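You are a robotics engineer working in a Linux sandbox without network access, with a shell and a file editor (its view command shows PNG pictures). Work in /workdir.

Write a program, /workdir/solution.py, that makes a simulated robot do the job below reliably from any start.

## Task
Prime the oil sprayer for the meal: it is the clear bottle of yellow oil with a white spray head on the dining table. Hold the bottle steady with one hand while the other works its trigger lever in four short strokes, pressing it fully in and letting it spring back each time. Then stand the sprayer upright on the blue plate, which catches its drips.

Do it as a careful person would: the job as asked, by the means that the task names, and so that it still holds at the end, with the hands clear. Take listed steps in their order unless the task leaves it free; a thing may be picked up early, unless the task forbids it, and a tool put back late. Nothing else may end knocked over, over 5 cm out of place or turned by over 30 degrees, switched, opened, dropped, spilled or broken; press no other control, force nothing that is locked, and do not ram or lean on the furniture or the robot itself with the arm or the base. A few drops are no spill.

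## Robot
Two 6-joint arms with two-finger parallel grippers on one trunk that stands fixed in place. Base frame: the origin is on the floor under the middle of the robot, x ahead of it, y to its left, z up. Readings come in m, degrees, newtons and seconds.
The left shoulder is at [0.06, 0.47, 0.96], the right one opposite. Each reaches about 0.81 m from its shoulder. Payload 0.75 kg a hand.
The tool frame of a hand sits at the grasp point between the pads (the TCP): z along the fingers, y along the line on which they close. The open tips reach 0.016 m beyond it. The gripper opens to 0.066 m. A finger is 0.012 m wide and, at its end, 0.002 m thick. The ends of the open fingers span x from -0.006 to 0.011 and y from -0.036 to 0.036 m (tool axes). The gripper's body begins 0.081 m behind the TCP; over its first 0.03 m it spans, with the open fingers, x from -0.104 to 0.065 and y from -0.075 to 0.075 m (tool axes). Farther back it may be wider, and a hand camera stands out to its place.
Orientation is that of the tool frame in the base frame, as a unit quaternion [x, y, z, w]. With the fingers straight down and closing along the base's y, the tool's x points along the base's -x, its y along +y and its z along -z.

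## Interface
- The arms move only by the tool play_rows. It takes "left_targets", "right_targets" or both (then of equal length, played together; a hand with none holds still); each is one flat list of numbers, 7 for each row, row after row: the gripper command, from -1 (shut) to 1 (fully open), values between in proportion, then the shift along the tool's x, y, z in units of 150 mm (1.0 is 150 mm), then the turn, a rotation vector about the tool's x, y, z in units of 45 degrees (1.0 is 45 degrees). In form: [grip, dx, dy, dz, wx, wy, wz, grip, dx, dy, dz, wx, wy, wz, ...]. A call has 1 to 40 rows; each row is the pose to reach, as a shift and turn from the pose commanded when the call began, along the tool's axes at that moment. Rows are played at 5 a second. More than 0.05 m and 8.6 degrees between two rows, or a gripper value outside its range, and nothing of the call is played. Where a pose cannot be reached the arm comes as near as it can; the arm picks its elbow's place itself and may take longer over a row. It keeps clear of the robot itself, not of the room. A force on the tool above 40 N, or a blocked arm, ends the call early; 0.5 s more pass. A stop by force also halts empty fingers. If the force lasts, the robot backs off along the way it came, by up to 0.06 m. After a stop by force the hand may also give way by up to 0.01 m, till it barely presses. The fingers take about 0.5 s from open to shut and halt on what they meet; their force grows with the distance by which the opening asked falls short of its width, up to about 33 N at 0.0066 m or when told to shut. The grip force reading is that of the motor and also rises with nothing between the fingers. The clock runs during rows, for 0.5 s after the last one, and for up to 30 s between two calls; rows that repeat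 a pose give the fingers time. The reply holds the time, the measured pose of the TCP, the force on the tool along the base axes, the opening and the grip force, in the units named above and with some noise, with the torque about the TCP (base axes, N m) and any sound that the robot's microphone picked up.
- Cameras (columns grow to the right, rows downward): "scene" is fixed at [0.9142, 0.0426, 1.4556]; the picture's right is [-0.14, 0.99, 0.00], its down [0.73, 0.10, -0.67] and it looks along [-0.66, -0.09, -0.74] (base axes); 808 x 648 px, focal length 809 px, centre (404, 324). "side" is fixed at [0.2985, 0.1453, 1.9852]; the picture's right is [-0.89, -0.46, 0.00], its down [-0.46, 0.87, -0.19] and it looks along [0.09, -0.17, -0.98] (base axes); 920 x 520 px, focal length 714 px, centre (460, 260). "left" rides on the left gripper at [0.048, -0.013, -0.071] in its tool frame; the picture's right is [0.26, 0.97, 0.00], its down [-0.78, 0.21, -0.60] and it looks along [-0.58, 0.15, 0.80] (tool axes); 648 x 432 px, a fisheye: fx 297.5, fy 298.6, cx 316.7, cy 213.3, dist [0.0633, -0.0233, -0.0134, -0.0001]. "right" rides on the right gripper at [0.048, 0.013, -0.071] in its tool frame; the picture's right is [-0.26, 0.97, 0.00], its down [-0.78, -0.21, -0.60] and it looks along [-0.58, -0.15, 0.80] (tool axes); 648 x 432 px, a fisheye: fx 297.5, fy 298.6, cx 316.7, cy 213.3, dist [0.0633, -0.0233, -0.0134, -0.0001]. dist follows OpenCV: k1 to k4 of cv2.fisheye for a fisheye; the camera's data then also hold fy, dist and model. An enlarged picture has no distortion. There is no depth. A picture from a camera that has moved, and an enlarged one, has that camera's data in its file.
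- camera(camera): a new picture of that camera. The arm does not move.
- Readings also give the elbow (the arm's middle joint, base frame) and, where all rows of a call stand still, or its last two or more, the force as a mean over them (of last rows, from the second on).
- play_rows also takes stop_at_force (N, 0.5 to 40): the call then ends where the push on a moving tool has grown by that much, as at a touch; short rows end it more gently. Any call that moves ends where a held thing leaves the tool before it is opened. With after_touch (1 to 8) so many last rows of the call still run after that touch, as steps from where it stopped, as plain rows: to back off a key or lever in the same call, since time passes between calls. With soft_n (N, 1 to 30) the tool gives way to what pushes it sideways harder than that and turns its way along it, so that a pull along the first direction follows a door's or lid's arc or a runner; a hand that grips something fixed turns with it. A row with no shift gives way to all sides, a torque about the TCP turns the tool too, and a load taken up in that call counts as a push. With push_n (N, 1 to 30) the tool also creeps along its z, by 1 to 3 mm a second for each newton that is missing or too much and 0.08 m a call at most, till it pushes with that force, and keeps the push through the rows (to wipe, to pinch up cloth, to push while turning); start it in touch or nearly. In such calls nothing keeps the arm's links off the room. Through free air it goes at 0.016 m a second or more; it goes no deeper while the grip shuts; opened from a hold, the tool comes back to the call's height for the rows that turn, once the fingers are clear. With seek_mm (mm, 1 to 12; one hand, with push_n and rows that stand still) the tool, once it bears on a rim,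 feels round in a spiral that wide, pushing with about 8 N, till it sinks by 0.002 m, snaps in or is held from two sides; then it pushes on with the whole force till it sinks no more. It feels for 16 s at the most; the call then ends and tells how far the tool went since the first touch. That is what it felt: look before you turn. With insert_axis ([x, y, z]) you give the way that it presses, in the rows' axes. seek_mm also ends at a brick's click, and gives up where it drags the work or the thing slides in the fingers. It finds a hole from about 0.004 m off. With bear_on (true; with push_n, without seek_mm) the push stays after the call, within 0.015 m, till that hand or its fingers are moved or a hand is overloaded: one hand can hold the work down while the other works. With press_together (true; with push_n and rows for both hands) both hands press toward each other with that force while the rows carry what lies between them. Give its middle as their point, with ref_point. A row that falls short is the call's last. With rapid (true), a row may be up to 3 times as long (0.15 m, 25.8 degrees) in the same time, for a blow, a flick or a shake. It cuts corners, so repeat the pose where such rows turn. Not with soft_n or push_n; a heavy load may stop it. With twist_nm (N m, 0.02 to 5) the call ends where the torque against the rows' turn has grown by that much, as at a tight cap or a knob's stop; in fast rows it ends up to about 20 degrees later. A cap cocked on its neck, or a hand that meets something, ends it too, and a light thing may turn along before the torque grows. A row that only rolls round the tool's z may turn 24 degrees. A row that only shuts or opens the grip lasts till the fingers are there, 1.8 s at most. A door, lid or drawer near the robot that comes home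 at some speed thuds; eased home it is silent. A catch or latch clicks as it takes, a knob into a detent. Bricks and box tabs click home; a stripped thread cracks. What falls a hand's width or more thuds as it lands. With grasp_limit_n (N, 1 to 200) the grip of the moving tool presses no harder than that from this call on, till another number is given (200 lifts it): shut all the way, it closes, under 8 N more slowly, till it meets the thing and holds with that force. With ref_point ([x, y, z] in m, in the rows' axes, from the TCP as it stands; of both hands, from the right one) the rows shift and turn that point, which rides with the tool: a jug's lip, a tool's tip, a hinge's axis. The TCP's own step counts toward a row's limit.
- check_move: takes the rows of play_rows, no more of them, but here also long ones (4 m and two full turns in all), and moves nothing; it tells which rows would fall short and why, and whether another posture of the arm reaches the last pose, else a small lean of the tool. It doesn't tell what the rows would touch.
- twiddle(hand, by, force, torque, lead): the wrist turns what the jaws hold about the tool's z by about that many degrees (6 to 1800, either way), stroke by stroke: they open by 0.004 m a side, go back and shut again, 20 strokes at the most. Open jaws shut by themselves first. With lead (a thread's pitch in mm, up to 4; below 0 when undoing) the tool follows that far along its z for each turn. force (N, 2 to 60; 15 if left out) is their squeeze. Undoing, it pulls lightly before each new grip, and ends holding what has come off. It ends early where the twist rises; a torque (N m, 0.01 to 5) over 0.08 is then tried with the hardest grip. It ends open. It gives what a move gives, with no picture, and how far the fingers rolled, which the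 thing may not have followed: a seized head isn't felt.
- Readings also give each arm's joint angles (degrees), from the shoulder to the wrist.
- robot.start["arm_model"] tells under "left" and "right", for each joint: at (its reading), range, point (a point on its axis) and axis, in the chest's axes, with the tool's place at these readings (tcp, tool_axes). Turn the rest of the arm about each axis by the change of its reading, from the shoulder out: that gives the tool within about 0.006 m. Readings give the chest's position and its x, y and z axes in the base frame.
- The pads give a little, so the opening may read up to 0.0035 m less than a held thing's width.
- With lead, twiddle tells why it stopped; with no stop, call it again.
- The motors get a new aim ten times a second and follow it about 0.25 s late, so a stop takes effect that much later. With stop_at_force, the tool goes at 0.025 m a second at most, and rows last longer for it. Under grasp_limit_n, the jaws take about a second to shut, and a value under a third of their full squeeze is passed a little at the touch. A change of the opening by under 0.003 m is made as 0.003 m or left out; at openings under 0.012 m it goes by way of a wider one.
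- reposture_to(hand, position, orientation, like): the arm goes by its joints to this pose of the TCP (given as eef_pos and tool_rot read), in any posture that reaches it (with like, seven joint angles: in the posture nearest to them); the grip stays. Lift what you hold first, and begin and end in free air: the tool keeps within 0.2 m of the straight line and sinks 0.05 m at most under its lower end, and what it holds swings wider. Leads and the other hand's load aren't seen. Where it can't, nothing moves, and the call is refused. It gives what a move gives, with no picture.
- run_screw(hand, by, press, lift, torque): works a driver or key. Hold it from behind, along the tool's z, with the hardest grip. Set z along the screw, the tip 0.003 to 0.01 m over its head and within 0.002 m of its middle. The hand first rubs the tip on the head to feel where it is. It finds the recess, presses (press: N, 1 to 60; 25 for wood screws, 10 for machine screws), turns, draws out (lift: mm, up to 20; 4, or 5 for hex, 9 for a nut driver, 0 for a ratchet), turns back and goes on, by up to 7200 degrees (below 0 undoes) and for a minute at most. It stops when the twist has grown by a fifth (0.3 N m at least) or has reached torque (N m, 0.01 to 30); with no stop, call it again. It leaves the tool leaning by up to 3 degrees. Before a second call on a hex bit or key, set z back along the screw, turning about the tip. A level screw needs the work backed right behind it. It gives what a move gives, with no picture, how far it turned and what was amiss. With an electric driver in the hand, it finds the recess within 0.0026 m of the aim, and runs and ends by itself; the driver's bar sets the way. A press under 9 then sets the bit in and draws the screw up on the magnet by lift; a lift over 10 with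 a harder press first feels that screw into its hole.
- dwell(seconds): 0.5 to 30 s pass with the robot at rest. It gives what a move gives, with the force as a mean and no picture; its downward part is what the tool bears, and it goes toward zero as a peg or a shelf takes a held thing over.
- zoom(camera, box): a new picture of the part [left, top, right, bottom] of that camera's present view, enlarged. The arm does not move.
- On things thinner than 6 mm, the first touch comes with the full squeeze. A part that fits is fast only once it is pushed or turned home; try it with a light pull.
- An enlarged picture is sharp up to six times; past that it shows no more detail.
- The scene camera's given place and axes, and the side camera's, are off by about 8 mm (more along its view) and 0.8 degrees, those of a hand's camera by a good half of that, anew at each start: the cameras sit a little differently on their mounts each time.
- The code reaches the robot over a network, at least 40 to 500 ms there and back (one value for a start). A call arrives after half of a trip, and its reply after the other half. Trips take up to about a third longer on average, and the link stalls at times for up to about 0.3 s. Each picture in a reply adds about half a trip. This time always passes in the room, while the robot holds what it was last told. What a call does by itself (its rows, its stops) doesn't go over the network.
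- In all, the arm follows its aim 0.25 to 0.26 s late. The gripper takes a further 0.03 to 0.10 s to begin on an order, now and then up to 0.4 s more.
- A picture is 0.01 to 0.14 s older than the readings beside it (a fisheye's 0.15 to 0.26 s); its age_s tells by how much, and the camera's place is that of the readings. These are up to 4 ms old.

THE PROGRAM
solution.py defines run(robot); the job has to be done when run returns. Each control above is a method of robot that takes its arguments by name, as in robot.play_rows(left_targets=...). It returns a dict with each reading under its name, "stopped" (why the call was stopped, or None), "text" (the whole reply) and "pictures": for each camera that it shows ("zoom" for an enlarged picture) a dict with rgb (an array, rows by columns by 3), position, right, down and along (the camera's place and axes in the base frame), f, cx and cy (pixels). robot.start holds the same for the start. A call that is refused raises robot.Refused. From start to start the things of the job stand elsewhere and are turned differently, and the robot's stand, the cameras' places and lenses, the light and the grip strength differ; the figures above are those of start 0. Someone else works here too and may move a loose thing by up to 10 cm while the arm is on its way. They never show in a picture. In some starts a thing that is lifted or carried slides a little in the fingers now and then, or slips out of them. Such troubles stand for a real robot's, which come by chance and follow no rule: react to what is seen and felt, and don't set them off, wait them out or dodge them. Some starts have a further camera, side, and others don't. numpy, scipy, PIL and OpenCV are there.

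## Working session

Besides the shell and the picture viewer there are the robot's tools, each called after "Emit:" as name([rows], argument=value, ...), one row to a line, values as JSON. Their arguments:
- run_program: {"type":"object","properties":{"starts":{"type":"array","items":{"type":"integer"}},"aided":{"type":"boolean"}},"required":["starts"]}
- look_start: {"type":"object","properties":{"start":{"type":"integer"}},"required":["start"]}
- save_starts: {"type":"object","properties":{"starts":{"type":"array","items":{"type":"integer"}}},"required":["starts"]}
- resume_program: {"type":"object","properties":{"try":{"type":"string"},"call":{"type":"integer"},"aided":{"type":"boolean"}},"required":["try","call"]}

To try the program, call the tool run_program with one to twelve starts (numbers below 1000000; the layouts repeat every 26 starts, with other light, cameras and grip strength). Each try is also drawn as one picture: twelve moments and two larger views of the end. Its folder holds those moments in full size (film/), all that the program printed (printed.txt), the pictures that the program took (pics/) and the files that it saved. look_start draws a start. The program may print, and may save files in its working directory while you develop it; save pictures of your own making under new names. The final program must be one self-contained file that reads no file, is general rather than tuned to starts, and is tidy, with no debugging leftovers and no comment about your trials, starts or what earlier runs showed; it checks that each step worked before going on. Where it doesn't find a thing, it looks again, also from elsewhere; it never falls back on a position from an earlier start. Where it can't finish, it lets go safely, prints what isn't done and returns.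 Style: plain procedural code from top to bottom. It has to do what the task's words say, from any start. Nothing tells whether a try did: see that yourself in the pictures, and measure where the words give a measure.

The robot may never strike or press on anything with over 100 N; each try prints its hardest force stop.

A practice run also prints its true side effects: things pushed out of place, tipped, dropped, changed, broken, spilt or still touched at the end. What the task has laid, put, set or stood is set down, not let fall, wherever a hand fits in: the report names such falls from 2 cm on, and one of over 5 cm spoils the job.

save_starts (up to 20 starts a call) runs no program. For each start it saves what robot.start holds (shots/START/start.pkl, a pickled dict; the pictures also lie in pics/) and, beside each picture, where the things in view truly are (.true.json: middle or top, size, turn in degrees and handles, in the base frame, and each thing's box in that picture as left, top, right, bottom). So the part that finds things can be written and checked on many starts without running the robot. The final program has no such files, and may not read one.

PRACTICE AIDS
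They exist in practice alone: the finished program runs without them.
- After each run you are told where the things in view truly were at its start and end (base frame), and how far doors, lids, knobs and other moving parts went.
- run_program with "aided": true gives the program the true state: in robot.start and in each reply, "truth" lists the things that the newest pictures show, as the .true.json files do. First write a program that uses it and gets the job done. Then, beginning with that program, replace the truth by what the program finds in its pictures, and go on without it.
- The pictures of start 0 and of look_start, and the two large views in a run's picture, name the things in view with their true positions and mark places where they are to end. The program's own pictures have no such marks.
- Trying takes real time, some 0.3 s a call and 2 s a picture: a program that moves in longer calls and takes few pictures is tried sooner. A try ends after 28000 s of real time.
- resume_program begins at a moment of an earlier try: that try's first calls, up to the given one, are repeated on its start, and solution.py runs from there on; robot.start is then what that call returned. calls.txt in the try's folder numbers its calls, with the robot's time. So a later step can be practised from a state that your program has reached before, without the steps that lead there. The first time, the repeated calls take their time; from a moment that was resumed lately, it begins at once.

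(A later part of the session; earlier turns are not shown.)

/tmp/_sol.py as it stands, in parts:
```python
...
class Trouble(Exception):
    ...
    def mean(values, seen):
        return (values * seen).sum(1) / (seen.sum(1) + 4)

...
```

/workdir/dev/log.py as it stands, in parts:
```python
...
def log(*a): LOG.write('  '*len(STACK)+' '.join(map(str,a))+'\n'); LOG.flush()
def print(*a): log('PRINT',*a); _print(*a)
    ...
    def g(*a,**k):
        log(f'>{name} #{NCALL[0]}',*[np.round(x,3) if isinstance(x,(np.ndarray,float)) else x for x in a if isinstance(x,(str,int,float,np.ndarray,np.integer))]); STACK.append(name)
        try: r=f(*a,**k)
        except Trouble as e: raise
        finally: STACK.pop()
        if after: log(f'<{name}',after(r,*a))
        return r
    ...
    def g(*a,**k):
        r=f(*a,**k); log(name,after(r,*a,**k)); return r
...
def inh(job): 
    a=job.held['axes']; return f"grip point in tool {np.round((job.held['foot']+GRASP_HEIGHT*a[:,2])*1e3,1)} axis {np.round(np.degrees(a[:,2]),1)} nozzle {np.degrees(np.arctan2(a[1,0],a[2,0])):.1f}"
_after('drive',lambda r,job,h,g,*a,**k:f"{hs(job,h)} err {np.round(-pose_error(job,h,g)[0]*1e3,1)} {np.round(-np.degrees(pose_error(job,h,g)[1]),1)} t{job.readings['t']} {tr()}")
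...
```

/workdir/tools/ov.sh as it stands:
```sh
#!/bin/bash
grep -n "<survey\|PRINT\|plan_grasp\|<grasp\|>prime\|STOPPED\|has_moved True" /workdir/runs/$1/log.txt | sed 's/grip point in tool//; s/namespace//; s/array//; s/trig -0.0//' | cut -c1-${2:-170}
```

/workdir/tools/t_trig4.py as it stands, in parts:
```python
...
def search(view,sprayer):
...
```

```bash
cd /workdir; grep -v "^left_\|^right_" runs/054_start267/log.txt | sed -n 85,215p | sed 's/grip point in tool//; s/ trig -0.0//' | cut -c1-230
```

```text
  drive l [0.538 0.027 0.949] F[-2  3 -1] o0.0 err [-0.1 -0.2  0.1] [-0.   0.  -0.2] t99.3 [true (0.479,0.045,0.781) nz 10 tilt 3]
  >stroke #58 left -1.0
    trigger_angle 19.807895395093233  [-2.3  1.  -3.7] axis [-53.3   4.8 -20.5] nozzle -91.3 [true (0.475,0.046,0.778) nz 10 tilt 6 trig 20.0] [26] push 12.0 F [15.0, 15.0] o0.0587 
  trigger_angle 0.8617286939411565  [-1.2  0.9 -3.6] axis [-51.4   5.  -24.9] nozzle -91.5 [true (0.478,0.045,0.778) nz 7 tilt 8] [27] push 12.0 F [3.0, 9.0] o0.0582 
  drive l [0.537 0.018 0.952] F[ 3 -1 -1] o0.0 err [ 0.9 -0.5  2.7] [-0.2 -0.3  0.2] t106.4 [true (0.478,0.045,0.779) nz 7 tilt 8]
  drive l [0.538 0.019 0.952] F[-1  0 -1] o0.0 err [0.1 0.2 0.1] [-0. -0. -0.] t108.4 [true (0.478,0.045,0.779) nz 7 tilt 8]
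  >stroke #64 left -1.0
    fit [28] foot [0.4979 0.0715 0.7815] lean [ -3.1 -11. ] nz 8.6 q [0.26, 0.57, 0.88]
    fit [28] foot [0.4976 0.0749 0.7756] lean [ -2.7 -12.5] nz 8.6 q [0.3, 0.46, 0.95]
    trigger_angle 19.962785433024376  [-1.   1.2 -4.5] axis [-50.    5.5 -27.5] nozzle -94.8 [true (0.473,0.046,0.777) nz 6 tilt 12 trig 20.0] [28] push 12.0 F [14.0, 10.0] o0.0588 
  fit [29] foot [0.4988 0.0726 0.7802] lean [ -1.4 -13.6] nz 4.2 q [0.29, 0.54, 0.83]
  fit [29] foot [0.4999 0.0701 0.7741] lean [ -2.2 -10.5] nz 4.1 q [0.28, 0.3, 0.85]
  fit [29] foot [0.4998 0.0676 0.7813] lean [ -1.7 -12.2] nz 4.1 q [0.82, 0.32, 0.82]
  trigger_angle 1.4024303213345497  [-0.8  1.  -4.6] axis [-48.9   5.5 -29.3] nozzle -95.1 [true (0.478,0.043,0.777) nz 5 tilt 13] [29] push 12.0 F [2.0, 14.0] o0.0587 
PRINT Starting again: the bottle has slid in the fingers
>withdraw #68 left
  drive l [0.552 0.019 0.952] F[ 6 -2  0] o0.0 err [ 1.4  1.  -0.7] [-0.2 -0.3  0.5] t117.1 [true (0.478,0.043,0.778) nz 5 tilt 13]
  drive l [0.527 0.106 0.949] F[ 4 -1 -2] o0.0 err [-0.1  0.9 -3.8] [0.7 0.5 0. ] t120.5 [true (0.478,0.043,0.778) nz 5 tilt 13]
  >rise #70 left
    travel l [0.531 0.104 1.176] F[ 0  0 -7] o0.0 err [ 0.2 -0.9  0.6] q[22.6, 20.3, 0.0, 82.0, -74.0, -54.7, 57.6] t121.7
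    set_grip l [0.531 0.104 1.178] F[ 2 -2 -6] o0.0659 [true (0.478,0.043,0.778) nz 5 tilt 13]
  <rise [true (0.478,0.043,0.778) nz 5 tilt 13]
>straighten #72
  fit [30] foot [0.4996 0.0742 0.7812] lean [ -1.5 -14.3] nz 3.8 q [0.27, 0.81, 0.97]
  hold  [ 0.9  0.8 -2.9] axis [-48.6   5.4 -29.9] nozzle -95.1 z0.790 [true (0.478,0.043,0.778) nz 5 tilt 13]
  burden 2.218 eased 0.0 shoulder 60.2 -> 74.8
  drive r [0.49  0.073 0.881] F[-5 -4 -6] o0.0587 err [-11.6  -8.4 -11.4] [-0.6  0.8 -0.1] t128.7 [true (0.472,0.067,0.768) nz 5 tilt 6]
  burden 2.288 eased 0.0 shoulder 69.2 -> 74.8
  REACH right hand out of reach, approached as far as the arm can: row 3 (row 3: joint 2 at its end (1 is at the shoulder); short by 0.019 m and 1.0 degrees)
  drive r [0.496 0.078 0.907] F[-2 -1 -2] o0.0587 err [-6.  -3.1 14.6] [ 1.6 -1.4 -0.1] t130.0 [true (0.478,0.073,0.795) nz 5 tilt 3]
  burden 2.306 eased 0.0 shoulder 70.9 -> 74.8
  drive r [0.493 0.072 0.885] F[ 7  5 -8] o0.0587 err [-8.9 -8.5 -7.3] [-0.4  0.5 -0.1] t132.4 [true (0.474,0.067,0.772) nz 5 tilt 6]
  burden 2.293 eased 0.0 shoulder 70.2 -> 74.8
  drive r [0.494 0.075 0.906] F[ 8  5 -6] o0.0587 err [-7.8 -5.9 14. ] [ 0.4 -0.8  0.2] t134.6 [true (0.476,0.070,0.794) nz 5 tilt 4]
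  burden 2.3 eased 0.0 shoulder 71.0 -> 74.8
  drive r [0.494 0.074 0.892] F[ 1  2 -9] o0.0587 err [-8.3 -7.1 -0.4] [-0.1  0.2 -0.3] t136.6 [true (0.475,0.068,0.780) nz 5 tilt 5]
  fit [31] foot [0.4911 0.0654 0.7842] lean [0.8 4.4] nz 4.7 q [0.51, 0.51, 1.08]
  hold  [-3.4  1.3 -2.1] axis [-49.8   5.5 -27.9] nozzle -95.2 z0.793 [true (0.475,0.068,0.780) nz 5 tilt 5]
  burden 2.296 eased 0.0 shoulder 70.1 -> 75.4
  drive r [0.495 0.07  0.928] F[-8 -5 -1] o0.0585 err [ 1.2 -0.  36.5] [ 1.8 -2.5 -0.1] t139.5 [true (0.476,0.062,0.800) nz 9 tilt 3]
  burden 2.291 eased 0.0 shoulder 71.0 -> 75.4
  drive r [0.489 0.066 0.874] F[-2 -1 -8] o0.0584 err [ -4.8  -3.4 -18. ] [-1.   1.8  0. ] t142.3 [true (0.473,0.061,0.770) nz 8 tilt 4]
  burden 2.283 eased 0.0 shoulder 73.6 -> 75.4
  drive r [0.491 0.066 0.882] F[ 22  16 -14] o0.0584 err [-2.8 -3.1 -9.6] [-0.9  0.5 -0. ] t144.6 [true (0.475,0.062,0.773) nz 8 tilt 4]
  burden 2.285 eased 0.0 shoulder 72.8 -> 75.4
  STOPPED play_rows stopped in row 1 (right hand): the force on the tool passed its limit at 40 N (the readings are from after the stop); the commanded pose is now the measured one | t: 145.3
  drive r [0.491 0.064 0.87 ] F[ 9  6 -1] o0.0582 err [ -2.6  -5.5 -22.4] [-1.2  1.4 -0.5] t145.3 [true (0.473,0.057,0.756) nz 8 tilt 6]
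>set_down #83
  REACH right hand out of reach, approached as far as the arm can: row 1 (row 1: joint 2 at its end (1 is at the shoulder); short by 0.009 m and 1.0 degrees)
  drive r [0.49  0.062 0.868] F[-22 -16   2] o0.058 err [-0.8 -1.6  8.5] [-0.4 -0.3  0.1] t146.2 [true (0.472,0.056,0.756) nz 8 tilt 6]
  REACH right hand out of reach, approached as far as the arm can: row 6 (row 6: joint 2 at its end (1 is at the shoulder); short by 0.003 m and 0.0 degrees)
  drive r [0.491 0.064 0.867] F[ 1 -1  8] o0.0577 err [-0.4 -0.2 17.2] [ 0.9 -0.2 -0.5] t148.0 [true (0.474,0.059,0.755) nz 9 tilt 7]
>release #85
  fit [32] foot [0.4818 0.0581 0.76  ] lean [4.2 3.2] nz 7.0 q [0.45, 0.56, 1.08]
  hold  [-4.2  1.3 -1.8] axis [-50.2   3.3 -27.5] nozzle -94.2 z0.769 [true (0.474,0.059,0.755) nz 9 tilt 7]
  travel r [0.491 0.064 0.866] F[-4 -2  0] o0.0575 err [ 0.4  0.4 -0.4] q[37.8, 70.5, 0.0, 26.3, -120.6, -66.6, 105.6] t149.5
  set_grip r [0.492 0.063 0.866] F[ 7  4 -1] o0.0659 [true (0.480,0.055,0.753) nz 8 tilt 9]
  fit [33] foot [0.4799 0.062  0.7582] lean [ 7.9 -0. ] nz 7.0 q [0.44, 0.65, 1.05]
  fit [33] foot [0.4829 0.0437 0.7597] lean [7.1 5.4] nz 6.8 q [0.62, 0.6, 0.71]
  drive r [0.494 0.063 0.867] F[-20 -15   1] o0.0659 err [-0.7 -0.7  1.6] [-0.2 -0.1 -0.1] t153.8 [true (0.480,0.054,0.753) nz 8 tilt 9]
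  fit [34] foot [0.48   0.0629 0.7588] lean [ 8.1 -0.2] nz 6.9 q [0.49, 0.57, 1.08]
  fit [34] foot [0.4844 0.0442 0.759 ] lean [6.8 5. ] nz 6.9 q [0.63, 0.64, 0.73]
  drive r [0.494 0.064 0.869] F[-6 -4  0] o0.0659 err [-1.1  0.3  2.1] [ 0.2 -0.2  0.1] t156.6 [true (0.480,0.054,0.753) nz 8 tilt 9]
  fit [35] foot [0.4798 0.0638 0.7583] lean [ 8.2 -0.6] nz 6.9 q [0.47, 0.64, 1.11]
  fit [35] foot [0.4838 0.0448 0.7592] lean [7.1 4.9] nz 6.9 q [0.62, 0.67, 0.83]
  drive r [0.501 0.04  0.872] F[16 10 -4] o0.0659 err [1.  0.7 3.8] [-0.  -0.1  0.2] t159.6 [true (0.480,0.054,0.753) nz 8 tilt 9]
  fit [36] foot [0.4818 0.059  0.7582] lean [ 7.9 -0.5] nz 6.9 q [0.7, 0.5, 1.33]
  fit [36] foot [0.4853 0.0405 0.7587] lean [6.5 6.1] nz 7.0 q [0.57, 0.67, 0.82]
  drive r [0.506 0.016 0.872] F[22 14 -4] o0.0659 err [-1.2 -0.5 -1. ] [-0.2  0.4  0. ] t162.5 [true (0.480,0.054,0.753) nz 8 tilt 9]
  fit [37] foot [0.4826 0.0576 0.7577] lean [ 7.8 -0. ] nz 6.9 q [0.68, 0.46, 1.42]
  fit [37] foot [0.4841 0.0432 0.7571] lean [7.4 4.1] nz 6.9 q [0.59, 0.58, 0.76]
  drive r [ 0.511 -0.009  0.869] F[ 5  3 -4] o0.0659 err [-1.2 -0.3 -2.8] [-0.   0.4  0. ] t165.6 [true (0.480,0.054,0.753) nz 8 tilt 9]
  fit [38] foot [0.483  0.0577 0.7529] lean [ 7.9 -0.4] nz 6.9 q [0.56, 0.63, 1.32]
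  fit [38] foot [0.4849 0.0437 0.7576] lean [7.2 4.5] nz 6.9 q [0.58, 0.57, 0.67]
  drive r [ 0.518 -0.033  0.869] F[10  5 -3] o0.0659 err [0.4 0.  0.4] [-0.1 -0.   0.2] t168.5 [true (0.480,0.054,0.753) nz 8 tilt 9]
  fit [39] foot [0.484  0.0579 0.7529] lean [ 7.8 -0.6] nz 6.9 q [0.54, 0.59, 1.3]
  fit [39] foot [0.4876 0.0394 0.7563] lean [6.8 5.3] nz 6.9 q [0.6, 0.58, 0.55]
>rise #101 right
  travel r [ 0.496 -0.046  1.048] F[23 13  2] o0.0659 err [ 1.6  0.2 -3.2] q[28.4, 36.0, 0.0, 59.4, -117.4, -69.4, 89.8] t170.7
<rise [true (0.480,0.054,0.753) nz 8 tilt 9]
>survey #102
  travel r [ 0.201 -0.202  1.184] F[ 6 11  9] o0.0659 err [-0.3 -2.5  5. ] q[70.0, -12.8, 0.0, 80.8, -12.2, 102.8, 52.2] t174.9
  travel l [0.202 0.202 1.188] F[ 4 -6  1] o0.0659 err [0.2 2.1 8.6] q[69.9, -13.0, 0.0, 80.5, -12.0, 102.5, 52.2] t178.8
  search_sprayer [40] foot [ 0.6065 -0.3584  0.7513] lean [-9.3  4.7] nz 0.4 q [0.69, 0.32, 1.11]
  search_sprayer [41] foot [0.5456 0.0505 0.7344] lean [-3.9  3.1] nz 0.1 q [0.85, 0.35, 1.75]
  travel r [ 0.297 -0.283  1.187] F[ 9  9 12] o0.0659 err [-4.1 -2.2  5.8] q[40.2, -18.9, 0.0, 86.8, -3.1, 93.4, 10.2] t182.2
  travel l [0.298 0.284 1.187] F[ 7 -7 12] o0.0659 err [-3.6  3.1  5.9] q[40.2, -18.9, 0.0, 86.8, -3.3, 93.2, 10.2] t183.7
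  search_sprayer [42] None
  search_sprayer [43] foot [0.5203 0.0529 0.7242] lean [-7.   9.4] nz 0.6 q [0.76, 0.68, 1.87]
  search_sprayer [44] None
  search_plate [0.53  0.103 0.75 ] 0.99 true [0.509, 0.07, 0.761]
  travel r [ 0.35  -0.298  1.183] F[-13  -6 -14] o0.0659 err [-0.4 -0.8  2. ] q[29.2, -3.4, 0.0, 70.1, 2.5, 107.6, -29.7] t188.1
  travel l [0.351 0.298 1.183] F[-12   6 -12] o0.0659 err [0.1 0.7 2.4] q[29.0, -3.4, 0.0, 70.0, 2.9, 107.5, -29.9] t189.5
  search_sprayer [45] foot [0.4583 0.0698 0.742 ] lean [ 6.8 -4.1] nz 0.1 q [0.47, 0.73, 1.36]
  search_sprayer [46] foot [0.5006 0.0569 0.716 ] lean [-1.3  8.8] nz 0.0 q [0.68, 0.69, 1.73]
  search_sprayer [47] None
  search_plate [0.53  0.103 0.75 ] 0.99 true [0.509, 0.07, 0.761]
  travel r [ 0.449 -0.348  1.184] F[-20  -4 -17] o0.0659 err [-0.5 -0.4  1.3] q[13.1, 12.7, 0.0, 49.2, 9.6, 112.7, -62.7] t195.0
  travel l [0.45  0.348 1.185] F[-17   2 -16] o0.0659 err [0.5 0.7 1.9] q[13.0, 12.9, 0.0, 48.9, 9.7, 112.7, -62.6] t196.2
  search_sprayer [48] foot [0.4451 0.0717 0.7553] lean [ 9.4 -5.2] nz 0.2 q [0.59, 0.81, 1.35]
  search_sprayer [49] foot [0.4755 0.073  0.7349] lean [8.1 0.9] nz -0.0 q [0.73, 0.69, 1.72]
  search_sprayer [50] None
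  search_plate [0.517 0.112 0.75 ] 0.99 true [0.509, 0.07, 0.761]
<survey foot [0.473 0.086 0.755] nz 4 plate [0.517 0.112 0.75 ] obst 493 [true (0.480,0.054,0.753) nz 8 tilt 9]
plan_grasp namespace(hand='left', grasp=(-85), foot=array([ 0.4666, -0.0625,  0.75  ]), direction=(-97.5), final=True, cost=(3.5784889469991756))
>grasp #121 left -85
  travel l [0.497 0.22  1.105] F[-13   2  -4] o0.0659 err [-6.3  1.8 12.9] q[10.6, 7.0, 0.0, 98.9, -102.4, -58.2, 51.3] t210.6
  travel l [0.463 0.227 0.888] F[ 2 -1  6] o0.0659 err [1.8 1.4 1.1] q[10.4, 25.9, 0.0, 110.0, -102.3, -58.4, 51.3] t211.7
  has_moved False
  fit [52] foot [0.4337 0.0387 0.7399] lean [9.3 3.3] nz 3.9 q [0.73, 0.69, 1.74]
  drive l [0.443 0.122 0.846] F[ 4 -3 -2] o0.0659 err [-1.4 -2.7 -0.9] [ 0.1  0.1 -0. ] t216.9 [true (0.480,0.054,0.753) nz 8 tilt 9]
  fit [53] foot [0.4348 0.0413 0.7469] lean [ 9.2 -0.2] nz 3.9 q [0.69, 0.42, 1.53]
  drive l [0.449 0.074 0.857] F[-2  0 -2] o0.0659 err [-1.3  0.  -1. ] [-0.1  0.3 -0.5] t220.5 [true (0.480,0.054,0.753) nz 8 tilt 9]
  fit [54] foot [0.4397 0.0432 0.7469] lean [ 9.  -0.4] nz 3.9 q [0.68, 0.39, 1.29]
  drive l [0.456 0.075 0.859] F[ 5 -3 -1] o0.0659 err [ 2.2 -0.2  0.5] [-0.1 -0.5  0.3] t223.0 [true (0.480,0.054,0.753) nz 8 tilt 9]
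  fit [55] foot [0.4403 0.0436 0.7468] lean [ 8.9 -0.5] nz 3.9 q [0.78, 0.4, 1.32]
  drive l [0.454 0.076 0.857] F[-6  1 -2] o0.0659 err [-0.8  0.5 -1.6] [0.2 0.6 0.1] t225.6 [true (0.480,0.054,0.753) nz 8 tilt 9]
  fit [56] foot [0.4399 0.0432 0.7468] lean [ 9.  -0.3] nz 3.9 q [0.78, 0.39, 1.3]
  drive l [0.457 0.042 0.857] F[ 8 -4 -3] o0.0659 err [-0.2 -0.6 -0.3] [ 0.1 -0.2 -0.3] t228.7 [true (0.480,0.054,0.753) nz 8 tilt 9]
  fit [57] foot [0.4433 0.0444 0.7473] lean [ 8.3 -1.2] nz 3.9 q [0.63, 0.31, 0.98]
  set_grip l [0.458 0.043 0.856] F[0 0 0] o0.0571 [true (0.479,0.055,0.753) nz 8 tilt 9]
  fit [58] foot [0.4403 0.0462 0.7471] lean [ 9.2 -2.2] nz 8.1 q [0.71, 0.29, 0.89]
  hold  [-1.7  0.2  0.9] axis [-55.8   0.1 -13. ] nozzle 92.8 z0.755 [true (0.479,0.055,0.753) nz 8 tilt 9]
<grasp  [-1.7  0.2  0.9] axis [-55.8   0.1 -13. ] nozzle 92.8 shift [-0.03  -0.042 -0.008] [true (0.479,0.055,0.753) nz 8 tilt 9]
>draw_in #137
>carry #137 [ 0.467 -0.063  0.75 ] -97.5
  drive l [0.458 0.043 0.898] F[ 9 -4 -1] o0.0385 err [ 1.8 -1.9  1.1] [-0.2 -0.7 -0.3] t235.0 [true (0.471,0.072,0.753) nz -8 tilt 11]
  fit [59] foot [0.447  0.0328 0.7447] lean [ 4.2 10.4] nz 5.5 q [0.56, 0.29, 0.91]
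  fit [59] foot [0.4417 0.0428 0.7473] lean [5.7 6.2] nz 5.5 q [0.67, 0.31, 0.94]
  fit [59] foot [0.4375 0.0377 0.7517] lean [ 7.3 10.2] nz 5.5 q [0.91, 0.18, 0.56]
  hold  [41.8  0.7 -1.8] axis [-53.6  -1.5 -20.2] nozzle 93.1 z0.755 [true (0.470,0.072,0.753) nz -9 tilt 12]
```

View /workdir/runs/054_start267/film.png

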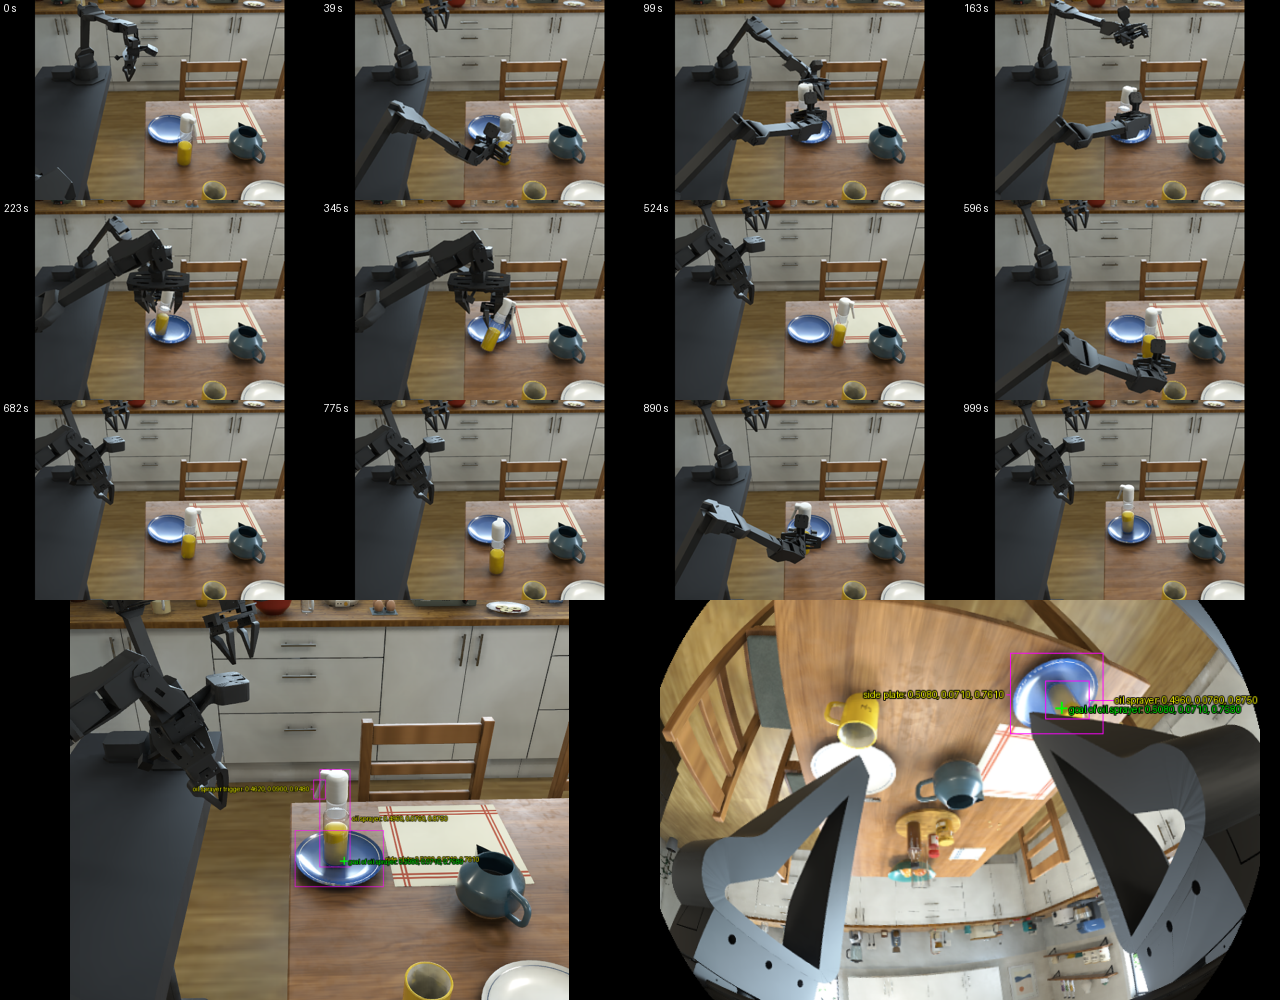

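```bash
cd /workdir; grep -v "^left_\|^right_" runs/054_start267/log.txt | sed -n 215,480p | grep -v "^ *fit" | sed 's/grip point in tool//; s/ trig -0.0//; s/ err \[[^]]*\] \[[^]]*\]//' | cut -c1-150 | head -130
```

```text
  hold  [41.8  0.7 -1.8] axis [-53.6  -1.5 -20.2] nozzle 93.1 z0.755 [true (0.470,0.072,0.753) nz -9 tilt 12]
  drive l [0.463 0.026 0.932] F[11 -6 -7] o0.0385 t239.4 [true (0.472,0.057,0.792) nz -10 tilt 10]
  hold  [41.5  0.7 -2.6] axis [-53.8  -1.5 -19.6] nozzle 93.1 z0.792 [true (0.472,0.057,0.792) nz -10 tilt 10]
  drive l [ 0.461 -0.012  0.94 ] F[-9  7 -4] o0.0385 t243.3 [true (0.471,0.018,0.800) nz -12 tilt 11]
  hold  [41.2  0.5 -3.5] axis [-54.1  -1.4 -18.9] nozzle 93.1 z0.800 [true (0.471,0.018,0.800) nz -13 tilt 11]
  drive l [ 0.457 -0.051  0.937] F[-8  6 -4] o0.0385 t247.3 [true (0.468,-0.021,0.797) nz -16 tilt 11]
  hold  [41.1  0.4 -3.8] axis [-54.2  -1.3 -18.7] nozzle 93.1 z0.797 [true (0.468,-0.021,0.797) nz -16 tilt 11]
  drive l [ 0.456 -0.09   0.937] F[-4  2 -4] o0.0375 t251.2 [true (0.467,-0.056,0.794) nz -21 tilt 12]
  burden 2.215 eased 0.0 shoulder 53.9 -> 54.0
  hold  [47.2  1.4 -4.9] axis [-53.2  -1.7 -21.3] nozzle 93.1 z0.791 [true (0.467,-0.056,0.794) nz -21 tilt 12]
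PRINT Starting again: the bottle has slid in the fingers
>straighten #147
  hold  [46.2  0.4 -5.5] axis [-53.7  -1.4 -19.9] nozzle 93.0 z0.793 [true (0.467,-0.056,0.794) nz -21 tilt 12]
  burden 2.215 eased 0.0 shoulder 53.9 -> 57.7
  drive l [ 0.455 -0.093  0.936] F[-15  13  -5] o0.0375 t256.3 [true (0.465,-0.058,0.794) nz -24 tilt 12]
  burden 2.239 eased 0.0 shoulder 57.5 -> 57.7
  hold  [45.7 -0.2 -6.1] axis [-54.   -1.1 -19.1] nozzle 92.9 z0.793 [true (0.465,-0.058,0.795) nz -25 tilt 11]
>set_down #150
  drive l [ 0.454 -0.093  0.924] F[-14  14  -3] o0.0375 t259.8 [true (0.465,-0.058,0.782) nz -25 tilt 12]
  drive l [ 0.456 -0.093  0.913] F[ 3 -3 -5] o0.0375 t261.8 [true (0.467,-0.059,0.771) nz -24 tilt 11]
  drive l [ 0.454 -0.095  0.904] F[10 -8 -4] o0.0375 t263.6 [true (0.466,-0.060,0.762) nz -24 tilt 12]
  drive l [ 0.454 -0.094  0.894] F[-7  7 -4] o0.0375 t265.8 [true (0.466,-0.060,0.751) nz -24 tilt 12]
  drive l [ 0.456 -0.094  0.889] F[ 6 -4 -1] o0.0375 t267.8 [true (0.467,-0.060,0.746) nz -24 tilt 12]
  drive l [ 0.454 -0.095  0.889] F[-9  8  4] o0.0375 t270.3 [true (0.466,-0.061,0.746) nz -24 tilt 11]
  drive l [ 0.454 -0.098  0.889] F[-18  16   9] o0.0375 t273.2 [true (0.466,-0.063,0.747) nz -23 tilt 11]
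>release #157
  hold  [46.9 -0.1 -8.8] axis [-54.6  -0.9 -17.5] nozzle 92.8 z0.745 [true (0.466,-0.063,0.747) nz -23 tilt 10]
  travel l [ 0.453 -0.099  0.888] F[-14  11   1] o0.0375 err [-0.6 -0.6 -0.4] q[41.6, 62.5, 0.0, 44.8, -102.6, -57.4, 90.6] t275.4
  set_grip l [ 0.453 -0.099  0.889] F[-10   7   2] o0.0655 [true (0.474,-0.065,0.746) nz -23 tilt 14]
  drive l [ 0.459 -0.1    0.885] F[ 4 -4 -2] o0.0655 t280.1 [true (0.480,-0.068,0.745) nz -23 tilt 16]
  drive l [ 0.465 -0.099  0.88 ] F[ 4 -3 -2] o0.0657 t282.9 [true (0.484,-0.066,0.745) nz -24 tilt 19]
  drive l [ 0.471 -0.098  0.875] F[-8  7  0] o0.0657 t285.7 [true (0.490,-0.062,0.743) nz -25 tilt 21]
  drive l [ 0.475 -0.071  0.864] F[-8  6 -2] o0.0657 t288.9 [true (0.496,-0.037,0.742) nz -28 tilt 28]
  >unhook #169 left
    drive l [ 0.482 -0.071  0.865] F[11 -9 -4] o0.0657 t291.8 [true (0.499,-0.038,0.742) nz -27 tilt 29]
    drive l [ 0.487 -0.07   0.858] F[ 26 -17  -7] o0.0655 t294.6 [true (0.506,-0.036,0.741) nz -28 tilt 31]
    drive l [ 0.49  -0.069  0.86 ] F[-11   8   1] o0.0657 t297.4 [true (0.507,-0.036,0.741) nz -27 tilt 31]
    drive l [ 0.494 -0.068  0.858] F[ 18 -11  -1] o0.0658 t300.5 [true (0.510,-0.035,0.741) nz -26 tilt 32]
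    drive l [ 0.492 -0.068  0.861] F[-3  2 -3] o0.0657 t302.9 [true (0.509,-0.036,0.741) nz -25 tilt 31]
    drive l [ 0.494 -0.07   0.866] F[-23  16   1] o0.0657 t305.6 [true (0.512,-0.038,0.742) nz -25 tilt 28]
    drive l [ 0.497 -0.072  0.868] F[-19  13   0] o0.0657 t308.5 [true (0.515,-0.039,0.744) nz -25 tilt 27]
    REACH left hand out of reach, approached as far as the arm can: row 2 (row 2: joint 2 at its end (1 is at the shoulder); short by 0.005 m and 0.0 
    drive l [ 0.497 -0.072  0.869] F[-20  14   2] o0.0657 t310.4 [true (0.515,-0.039,0.744) nz -26 tilt 27]
    REACH left hand out of reach, approached as far as the arm can: row 4 (row 4: joint 2 at its end (1 is at the shoulder); short by 0.004 m and 0.0 
    drive l [ 0.498 -0.07   0.863] F[11 -8  0] o0.0657 t312.8 [true (0.517,-0.037,0.742) nz -26 tilt 28]
    drive l [ 0.498 -0.068  0.859] F[ 24 -19  -8] o0.0659 t314.8 [true (0.518,-0.036,0.742) nz -25 tilt 29]
    drive l [ 0.502 -0.066  0.867] F[-21  14   0] o0.0657 t317.8 [true (0.519,-0.035,0.742) nz -25 tilt 28]
    REACH left hand out of reach, approached as far as the arm can: row 1 (row 1: joint 2 at its end (1 is at the shoulder); short by 0.005 m and 0.0 
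    drive l [ 0.502 -0.067  0.868] F[-18  12   0] o0.0657 t319.6 [true (0.519,-0.035,0.742) nz -26 tilt 28]
    REACH left hand out of reach, approached as far as the arm can: row 2 (row 2: joint 2 at its end (1 is at the shoulder); short by 0.003 m and 0.0 
    drive l [ 0.502 -0.068  0.872] F[-10   6   1] o0.0657 t321.8 [true (0.519,-0.036,0.743) nz -25 tilt 25]
    drive l [ 0.503 -0.065  0.861] F[ 4 -2 -2] o0.0657 t325.1 [true (0.523,-0.031,0.743) nz -28 tilt 28]
    REACH left hand out of reach, approached as far as the arm can: row 2 (row 2: joint 2 at its end (1 is at the shoulder); short by 0.005 m and 0.0 
    drive l [ 0.505 -0.066  0.868] F[-22  16   2] o0.0657 t327.2 [true (0.522,-0.033,0.742) nz -27 tilt 27]
    REACH left hand out of reach, approached as far as the arm can: row 2 (row 2: joint 2 at its end (1 is at the shoulder); short by 0.004 m and 0.0 
    drive l [ 0.507 -0.064  0.866] F[14 -8 -1] o0.0657 t329.3 [true (0.524,-0.031,0.742) nz -27 tilt 28]
    REACH left hand out of reach, approached as far as the arm can: row 2 (row 2: joint 2 at its end (1 is at the shoulder); short by 0.003 m and 0.0 
    drive l [ 0.508 -0.064  0.866] F[-20  14   3] o0.0657 t331.4 [true (0.524,-0.031,0.742) nz -27 tilt 28]
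    REACH left hand out of reach, approached as far as the arm can: row 4 (row 4: joint 2 at its end (1 is at the shoulder); short by 0.003 m and 0.0 
    drive l [ 0.511 -0.06   0.856] F[ 9 -4  0] o0.0657 t333.8 [true (0.528,-0.027,0.742) nz -27 tilt 31]
    drive l [ 0.511 -0.06   0.856] F[ 1  1 -2] o0.0657 t336.6 [true (0.528,-0.027,0.742) nz -27 tilt 31]
    drive l [ 0.513 -0.062  0.868] F[-21  14   2] o0.0655 t339.6 [true (0.528,-0.031,0.742) nz -25 tilt 28]
    REACH left hand out of reach, approached as far as the arm can: row 2 (row 2: joint 2 at its end (1 is at the shoulder); short by 0.004 m and 0.0 
    drive l [ 0.514 -0.062  0.871] F[-1  1  0] o0.0655 t341.7 [true (0.528,-0.032,0.743) nz -25 tilt 27]
    drive l [ 0.515 -0.062  0.864] F[-21  14   2] o0.0655 t344.9 [true (0.531,-0.029,0.742) nz -23 tilt 28]
    drive l [ 0.515 -0.062  0.875] F[-22  15   0] o0.0657 t347.1 [true (0.533,-0.031,0.751) nz -23 tilt 27]
    REACH left hand out of reach, approached as far as the arm can: row 1 (row 1: joint 2 at its end (1 is at the shoulder); short by 0.006 m and 0.0 
    drive l [ 0.516 -0.062  0.877] F[-6  4 -1] o0.0657 t349.0 [true (0.533,-0.031,0.753) nz -23 tilt 27]
    REACH left hand out of reach, approached as far as the arm can: row 2 (row 2: joint 2 at its end (1 is at the shoulder); short by 0.004 m and 0.0 
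    drive l [ 0.517 -0.062  0.877] F[-22  14   1] o0.0657 t351.0 [true (0.534,-0.030,0.753) nz -23 tilt 27]
    drive l [ 0.52  -0.062  0.883] F[-22  15   0] o0.0657 t353.9 [true (0.537,-0.030,0.758) nz -23 tilt 27]
    REACH left hand out of reach, approached as far as the arm can: row 3 (row 3: joint 2 at its end (1 is at the shoulder); short by 0.006 m and 0.0 
    drive l [ 0.519 -0.061  0.882] F[ 5 -4  0] o0.0657 t356.1 [true (0.537,-0.030,0.758) nz -23 tilt 26]
    STOPPED play_rows stopped in row 4 (left hand): the force on the tool passed its limit at 40 N (the readings are from after the stop); the command
    drive l [ 0.515 -0.06   0.867] F[10 -7 -2] o0.0657 t357.4 [true (0.532,-0.030,0.743) nz -22 tilt 28]
  drive l [ 0.52  -0.033  0.853] F[10 -6 -7] o0.0657 t360.5 [true (0.537,-0.015,0.740) nz -14 tilt 36]
  drive l [ 0.519 -0.035  0.862] F[-10   5  -6] o0.0657 t362.4 [true (0.534,-0.017,0.742) nz -18 tilt 34]
  >unhook #224 left
    drive l [ 0.527 -0.037  0.874] F[ 16 -10  -2] o0.0657 t365.4 [true (0.539,-0.020,0.744) nz -24 tilt 32]
    drive l [ 0.532 -0.038  0.881] F[ 7 -5 -1] o0.0657 t368.2 [true (0.541,-0.022,0.745) nz -27 tilt 30]
    drive l [ 0.537 -0.039  0.898] F[-26  15   3] o0.0655 t371.1 [true (0.546,-0.027,0.747) nz -31 tilt 26]
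    drive l [ 0.538 -0.038  0.888] F[-18  10   1] o0.0655 t374.3 [true (0.549,-0.022,0.747) nz -31 tilt 28]
    REACH left hand out of reach, approached as far as the arm can: row 2 (row 2: joint 2 at its end (1 is at the shoulder); short by 0.004 m and 0.0 
    drive l [ 0.54  -0.038  0.894] F[-23  13   3] o0.0655 t376.4 [true (0.550,-0.025,0.747) nz -30 tilt 27]
    REACH left hand out of reach, approached as far as the arm can: row 2 (row 2: joint 2 at its end (1 is at the shoulder); short by 0.004 m and 0.0 
    drive l [ 0.542 -0.035  0.892] F[-17  10   2] o0.0657 t378.4 [true (0.551,-0.024,0.747) nz -30 tilt 28]
    REACH left hand out of reach, approached as far as the arm can: row 2 (row 2: joint 2 at its end (1 is at the shoulder); short by 0.004 m and 0.0 
    drive l [ 0.545 -0.033  0.891] F[-19  12   2] o0.0655 t380.4 [true (0.553,-0.022,0.746) nz -29 tilt 29]
    drive l [ 0.547 -0.031  0.882] F[-22  13   2] o0.0655 t383.7 [true (0.555,-0.017,0.747) nz -30 tilt 32]
    drive l [ 0.547 -0.03   0.894] F[-18  10  -1] o0.0655 t385.7 [true (0.555,-0.020,0.748) nz -32 tilt 29]
    REACH left hand out of reach, approached as far as the arm can: row 2 (row 2: joint 2 at its end (1 is at the shoulder); short by 0.004 m and 0.0 
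    drive l [ 0.55  -0.028  0.895] F[16 -8 -1] o0.0657 t387.8 [true (0.557,-0.019,0.749) nz -33 tilt 29]
    REACH left hand out of reach, approached as far as the arm can: row 2 (row 2: joint 2 at its end (1 is at the shoulder); short by 0.004 m and 0.0 
    drive l [ 0.554 -0.025  0.898] F[12 -7  0] o0.0657 t389.8 [true (0.560,-0.018,0.749) nz -33 tilt 29]
    drive l [ 0.558 -0.022  0.9  ] F[-7  4 -2] o0.0655 t392.6 [true (0.563,-0.018,0.749) nz -32 tilt 29]
    REACH left hand out of reach, approached as far as the arm can: row 3 (row 3: joint 2 at its end (1 is at the shoulder); short by 0.005 m and 0.0 
    drive l [ 0.557 -0.022  0.893] F[16 -7  0] o0.0657 t394.9 [true (0.563,-0.014,0.749) nz -33 tilt 31]
    drive l [ 0.555 -0.021  0.895] F[ 26 -15  -6] o0.0657 t396.7 [true (0.564,-0.012,0.749) nz -35 tilt 31]
    drive l [ 0.559 -0.022  0.91 ] F[ 7 -4 -1] o0.0655 t399.8 [true (0.568,-0.018,0.749) nz -36 tilt 27]
    drive l [ 0.562 -0.019  0.905] F[ 3 -3 -5] o0.0655 t402.6 [true (0.570,-0.012,0.747) nz -39 tilt 29]
    REACH left hand out of reach, approached as far as the arm can: row 1 (row 1: joint 2 at its end (1 is at the shoulder); short by 0.007 m and 0.0 
    drive l [ 0.562 -0.019  0.906] F[14 -8 -6] o0.0654 t404.5 [true (0.570,-0.012,0.747) nz -39 tilt 29]
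    drive l [ 0.562 -0.021  0.909] F[-12   7  -1] o0.0655 t408.1 [true (0.575,-0.013,0.746) nz -40 tilt 27]
    drive l [ 0.559 -0.024  0.919] F[ 23 -14  -6] o0.0655 t410.4 [true (0.579,-0.018,0.746) nz -34 tilt 20]
    drive l [ 0.562 -0.024  0.932] F[ 1 -2 -3] o0.0655 t413.2 [true (0.593,-0.017,0.749) nz -19 tilt 12]
    drive l [ 0.564 -0.023  0.939] F[-10   6  -4] o0.0657 t416.0 [true (0.597,-0.013,0.752) nz -23 tilt 13]
    REACH left hand out of reach, approached as far as the arm can: row 1 (row 1: joint 2 at its end (1 is at the shoulder); short by 0.004 m and 0.0 
    drive l [ 0.564 -0.023  0.94 ] F[-9  4 -4] o0.0657 t417.9 [true (0.598,-0.012,0.753) nz -23 tilt 13]
    drive l [ 0.563 -0.023  0.932] F[-4  2 -5] o0.0655 t421.1 [true (0.597,-0.012,0.750) nz -23 tilt 13]
    drive l [ 0.563 -0.024  0.95 ] F[-5  3 -3] o0.0657 t423.1 [true (0.597,-0.013,0.762) nz -24 tilt 13]
    drive l [ 0.562 -0.023  0.931] F[ 2 -2 -7] o0.0655 t426.0 [true (0.595,-0.014,0.749) nz -24 tilt 13]
    drive l [ 0.563 -0.023  0.942] F[ 8 -4 -6] o0.0657 t428.8 [true (0.597,-0.014,0.749) nz -24 tilt 12]
    drive l [ 0.564 -0.021  0.969] F[-9  5  0] o0.0655 t431.7 [true (0.601,-0.016,0.773) nz -23 tilt 14]
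    drive l [ 0.563 -0.021  0.947] F[12 -6 -6] o0.0657 t434.9 [true (0.599,-0.016,0.749) nz -24 tilt 13]
  drive l [0.568 0.001 0.951] F[-1  0 -1] o0.0655 t438.0 [true (0.627,-0.027,0.749) nz -23 tilt 2]
  >unhook #278 left
    drive l [0.562 0.    0.948] F[ 21 -12  -2] o0.0655 t440.8 [true (0.629,-0.023,0.750) nz -29 tilt 1]
    drive l [ 0.557 -0.001  0.951] F[-17   7  -2] o0.0655 t443.5 [true (0.629,-0.023,0.750) nz -29 tilt 1]
    drive l [ 0.551 -0.002  0.948] F[ 22 -10  -2] o0.0655 t446.2 [true (0.629,-0.023,0.750) nz -29 tilt 1]
    drive l [ 0.551 -0.001  0.934] F[15 -7 -2] o0.0655 t449.5 [true (0.629,-0.023,0.750) nz -29 tilt 1]
    drive l [ 0.545 -0.001  0.932] F[15 -8 -3] o0.0655 t452.3 [true (0.629,-0.023,0.750) nz -29 tilt 1]
    drive l [ 0.545 -0.002  0.923] F[-8  5  0] o0.0655 t455.7 [true (0.629,-0.023,0.750) nz -29 tilt 1]
    drive l [ 0.549 -0.004  0.933] F[ 2 -1  1] o0.0655 t458.6 [true (0.629,-0.023,0.750) nz -29 tilt 1]
```

```bash
cd /workdir
cat > tools/t_lean.py <<'E'
# lean seen at grasp (by readings) and true tilt before/after release
import sys,re,glob,numpy as np
G=[];R=[]
for r in sorted(sum((glob.glob(f'runs/{n}_*') for n in sys.argv[1:]),[])):
    try: L=[l.strip() for l in open(r+'/log.txt')]
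    except: continue
    hand=None
    for i,l in enumerate(L):
        if l.startswith('>grasp'): hand=l.split()[2]; direction=float(l.split()[3]); last=None
        m=re.match(r'fit \[\d+\] foot \[.*\] lean \[\s*(\S+)\s+(\S+)\s*\]',l)
        if m: last=(float(m[1]),float(m[2]))
        if l.startswith('set_grip') and i+1<len(L) and any(x.startswith('<grasp') for x in L[i:i+7]) and 'tilt' in l:
            t=re.search(r'tilt (\S+)',l)[1]
            G.append((r,hand,direction,*last,float(t)))
        if l.startswith('>release'):
            ts=[]
            for x in L[i:]:
                m=re.search(r'tilt (\S+)',x)
                if m and m[1]!='None': ts.append(int(m[1]))
                if x.startswith('<rise'): break
            if ts: R.append((r,ts))
for h in ('left','right'):
    a=np.array([g[2:] for g in G if g[1]==h and g[5]<2]); n=np.hypot(a[:,1],a[:,2])
    print(h,len(a),'mean',a[:,1:3].mean(0).round(1),'sd',a[:,1:3].std(0).round(1),'norm pct',np.percentile(n,[10,50,90,99,100]).round(1))
    c,s=np.cos(np.radians(a[:,0])),np.sin(np.radians(a[:,0])); al=a[:,1]*c+a[:,2]*s; ac=-a[:,1]*s+a[:,2]*c
    print('  along',al.mean().round(1),al.std().round(1),'across',ac.mean().round(1),ac.std().round(1))
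t=np.array([ts[0] for _,ts in R]); print(len(R),'true tilt before release',np.bincount(t))
print('max after opening',np.bincount([max(ts[1:] or [0]) for _,ts in R]))
for r,ts in R:
    if max(ts)>=8: print(r,ts[:14])
E
python3 tools/t_lean.py 042 043 050 051 052 054
```

```text
left 32 mean [ 0.7 -0.7] sd [2.1 2.1] norm pct [1.3 2.6 5.1 6.  6.1]
  along 1.0 1.6 across -0.2 2.5
right 105 mean [ 0.6 -0.2] sd [2.2 1.7] norm pct [0.9 2.7 4.1 5.  5.9]
  along 0.7 2.0 across 0.1 1.9
139 true tilt before release [71 32 18 10  3  3  0  1  0  0  1]
max after opening [85 14  5  4  0  8  1 13  2  1  0  0  1  2  0  0  0  0  0  0  0  0  0  0
  0  0  0  0  0  0  0  0  0  0  0  0  1  0  0  0  0  0  0  0  0  0  0  0
  0  0  0  0  0  0  0  0  0  0  0  0  0  0  0  0  0  0  0  0  0  0  0  0
  0  0  0  0  0  0  0  0  0  0  0  0  0  0  0  0  0  0  0  0  0  0  0  0
  0  0  2]
runs/042_start64 [1, 0, 0, 0, 0, 0, 0, 0, 0, 0, 0, 0, 0, 0]
runs/042_start70 [0, 0, 0, 0, 0, 0, 0, 0, 0, 0, 0, 1, 1, 0]
runs/042_start70 [0, 0, 0, 0, 0, 0, 0, 0, 0, 0, 1, 1, 1, 1]
runs/043_start112 [2, 0, 0, 0, 0, 0, 0, 0, 0, 0, 2, 2, 2, 2]
runs/043_start112 [1, 1, 1, 98]
runs/043_start120 [0, 0, 0, 0, 0, 0, 0, 0, 0, 0, 0, 0, 0, 1]
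runs/050_start132 [4, 7, 7, 8, 5, 2, 0, 1, 0, 0, 0, 0, 0, 0]
runs/054_start267 [7, 9, 9, 9, 9, 9, 9, 9, 9]
runs/054_start267 [10, 14, 16, 19, 21, 28, 29, 31, 31, 32, 31, 28, 27, 27]
```

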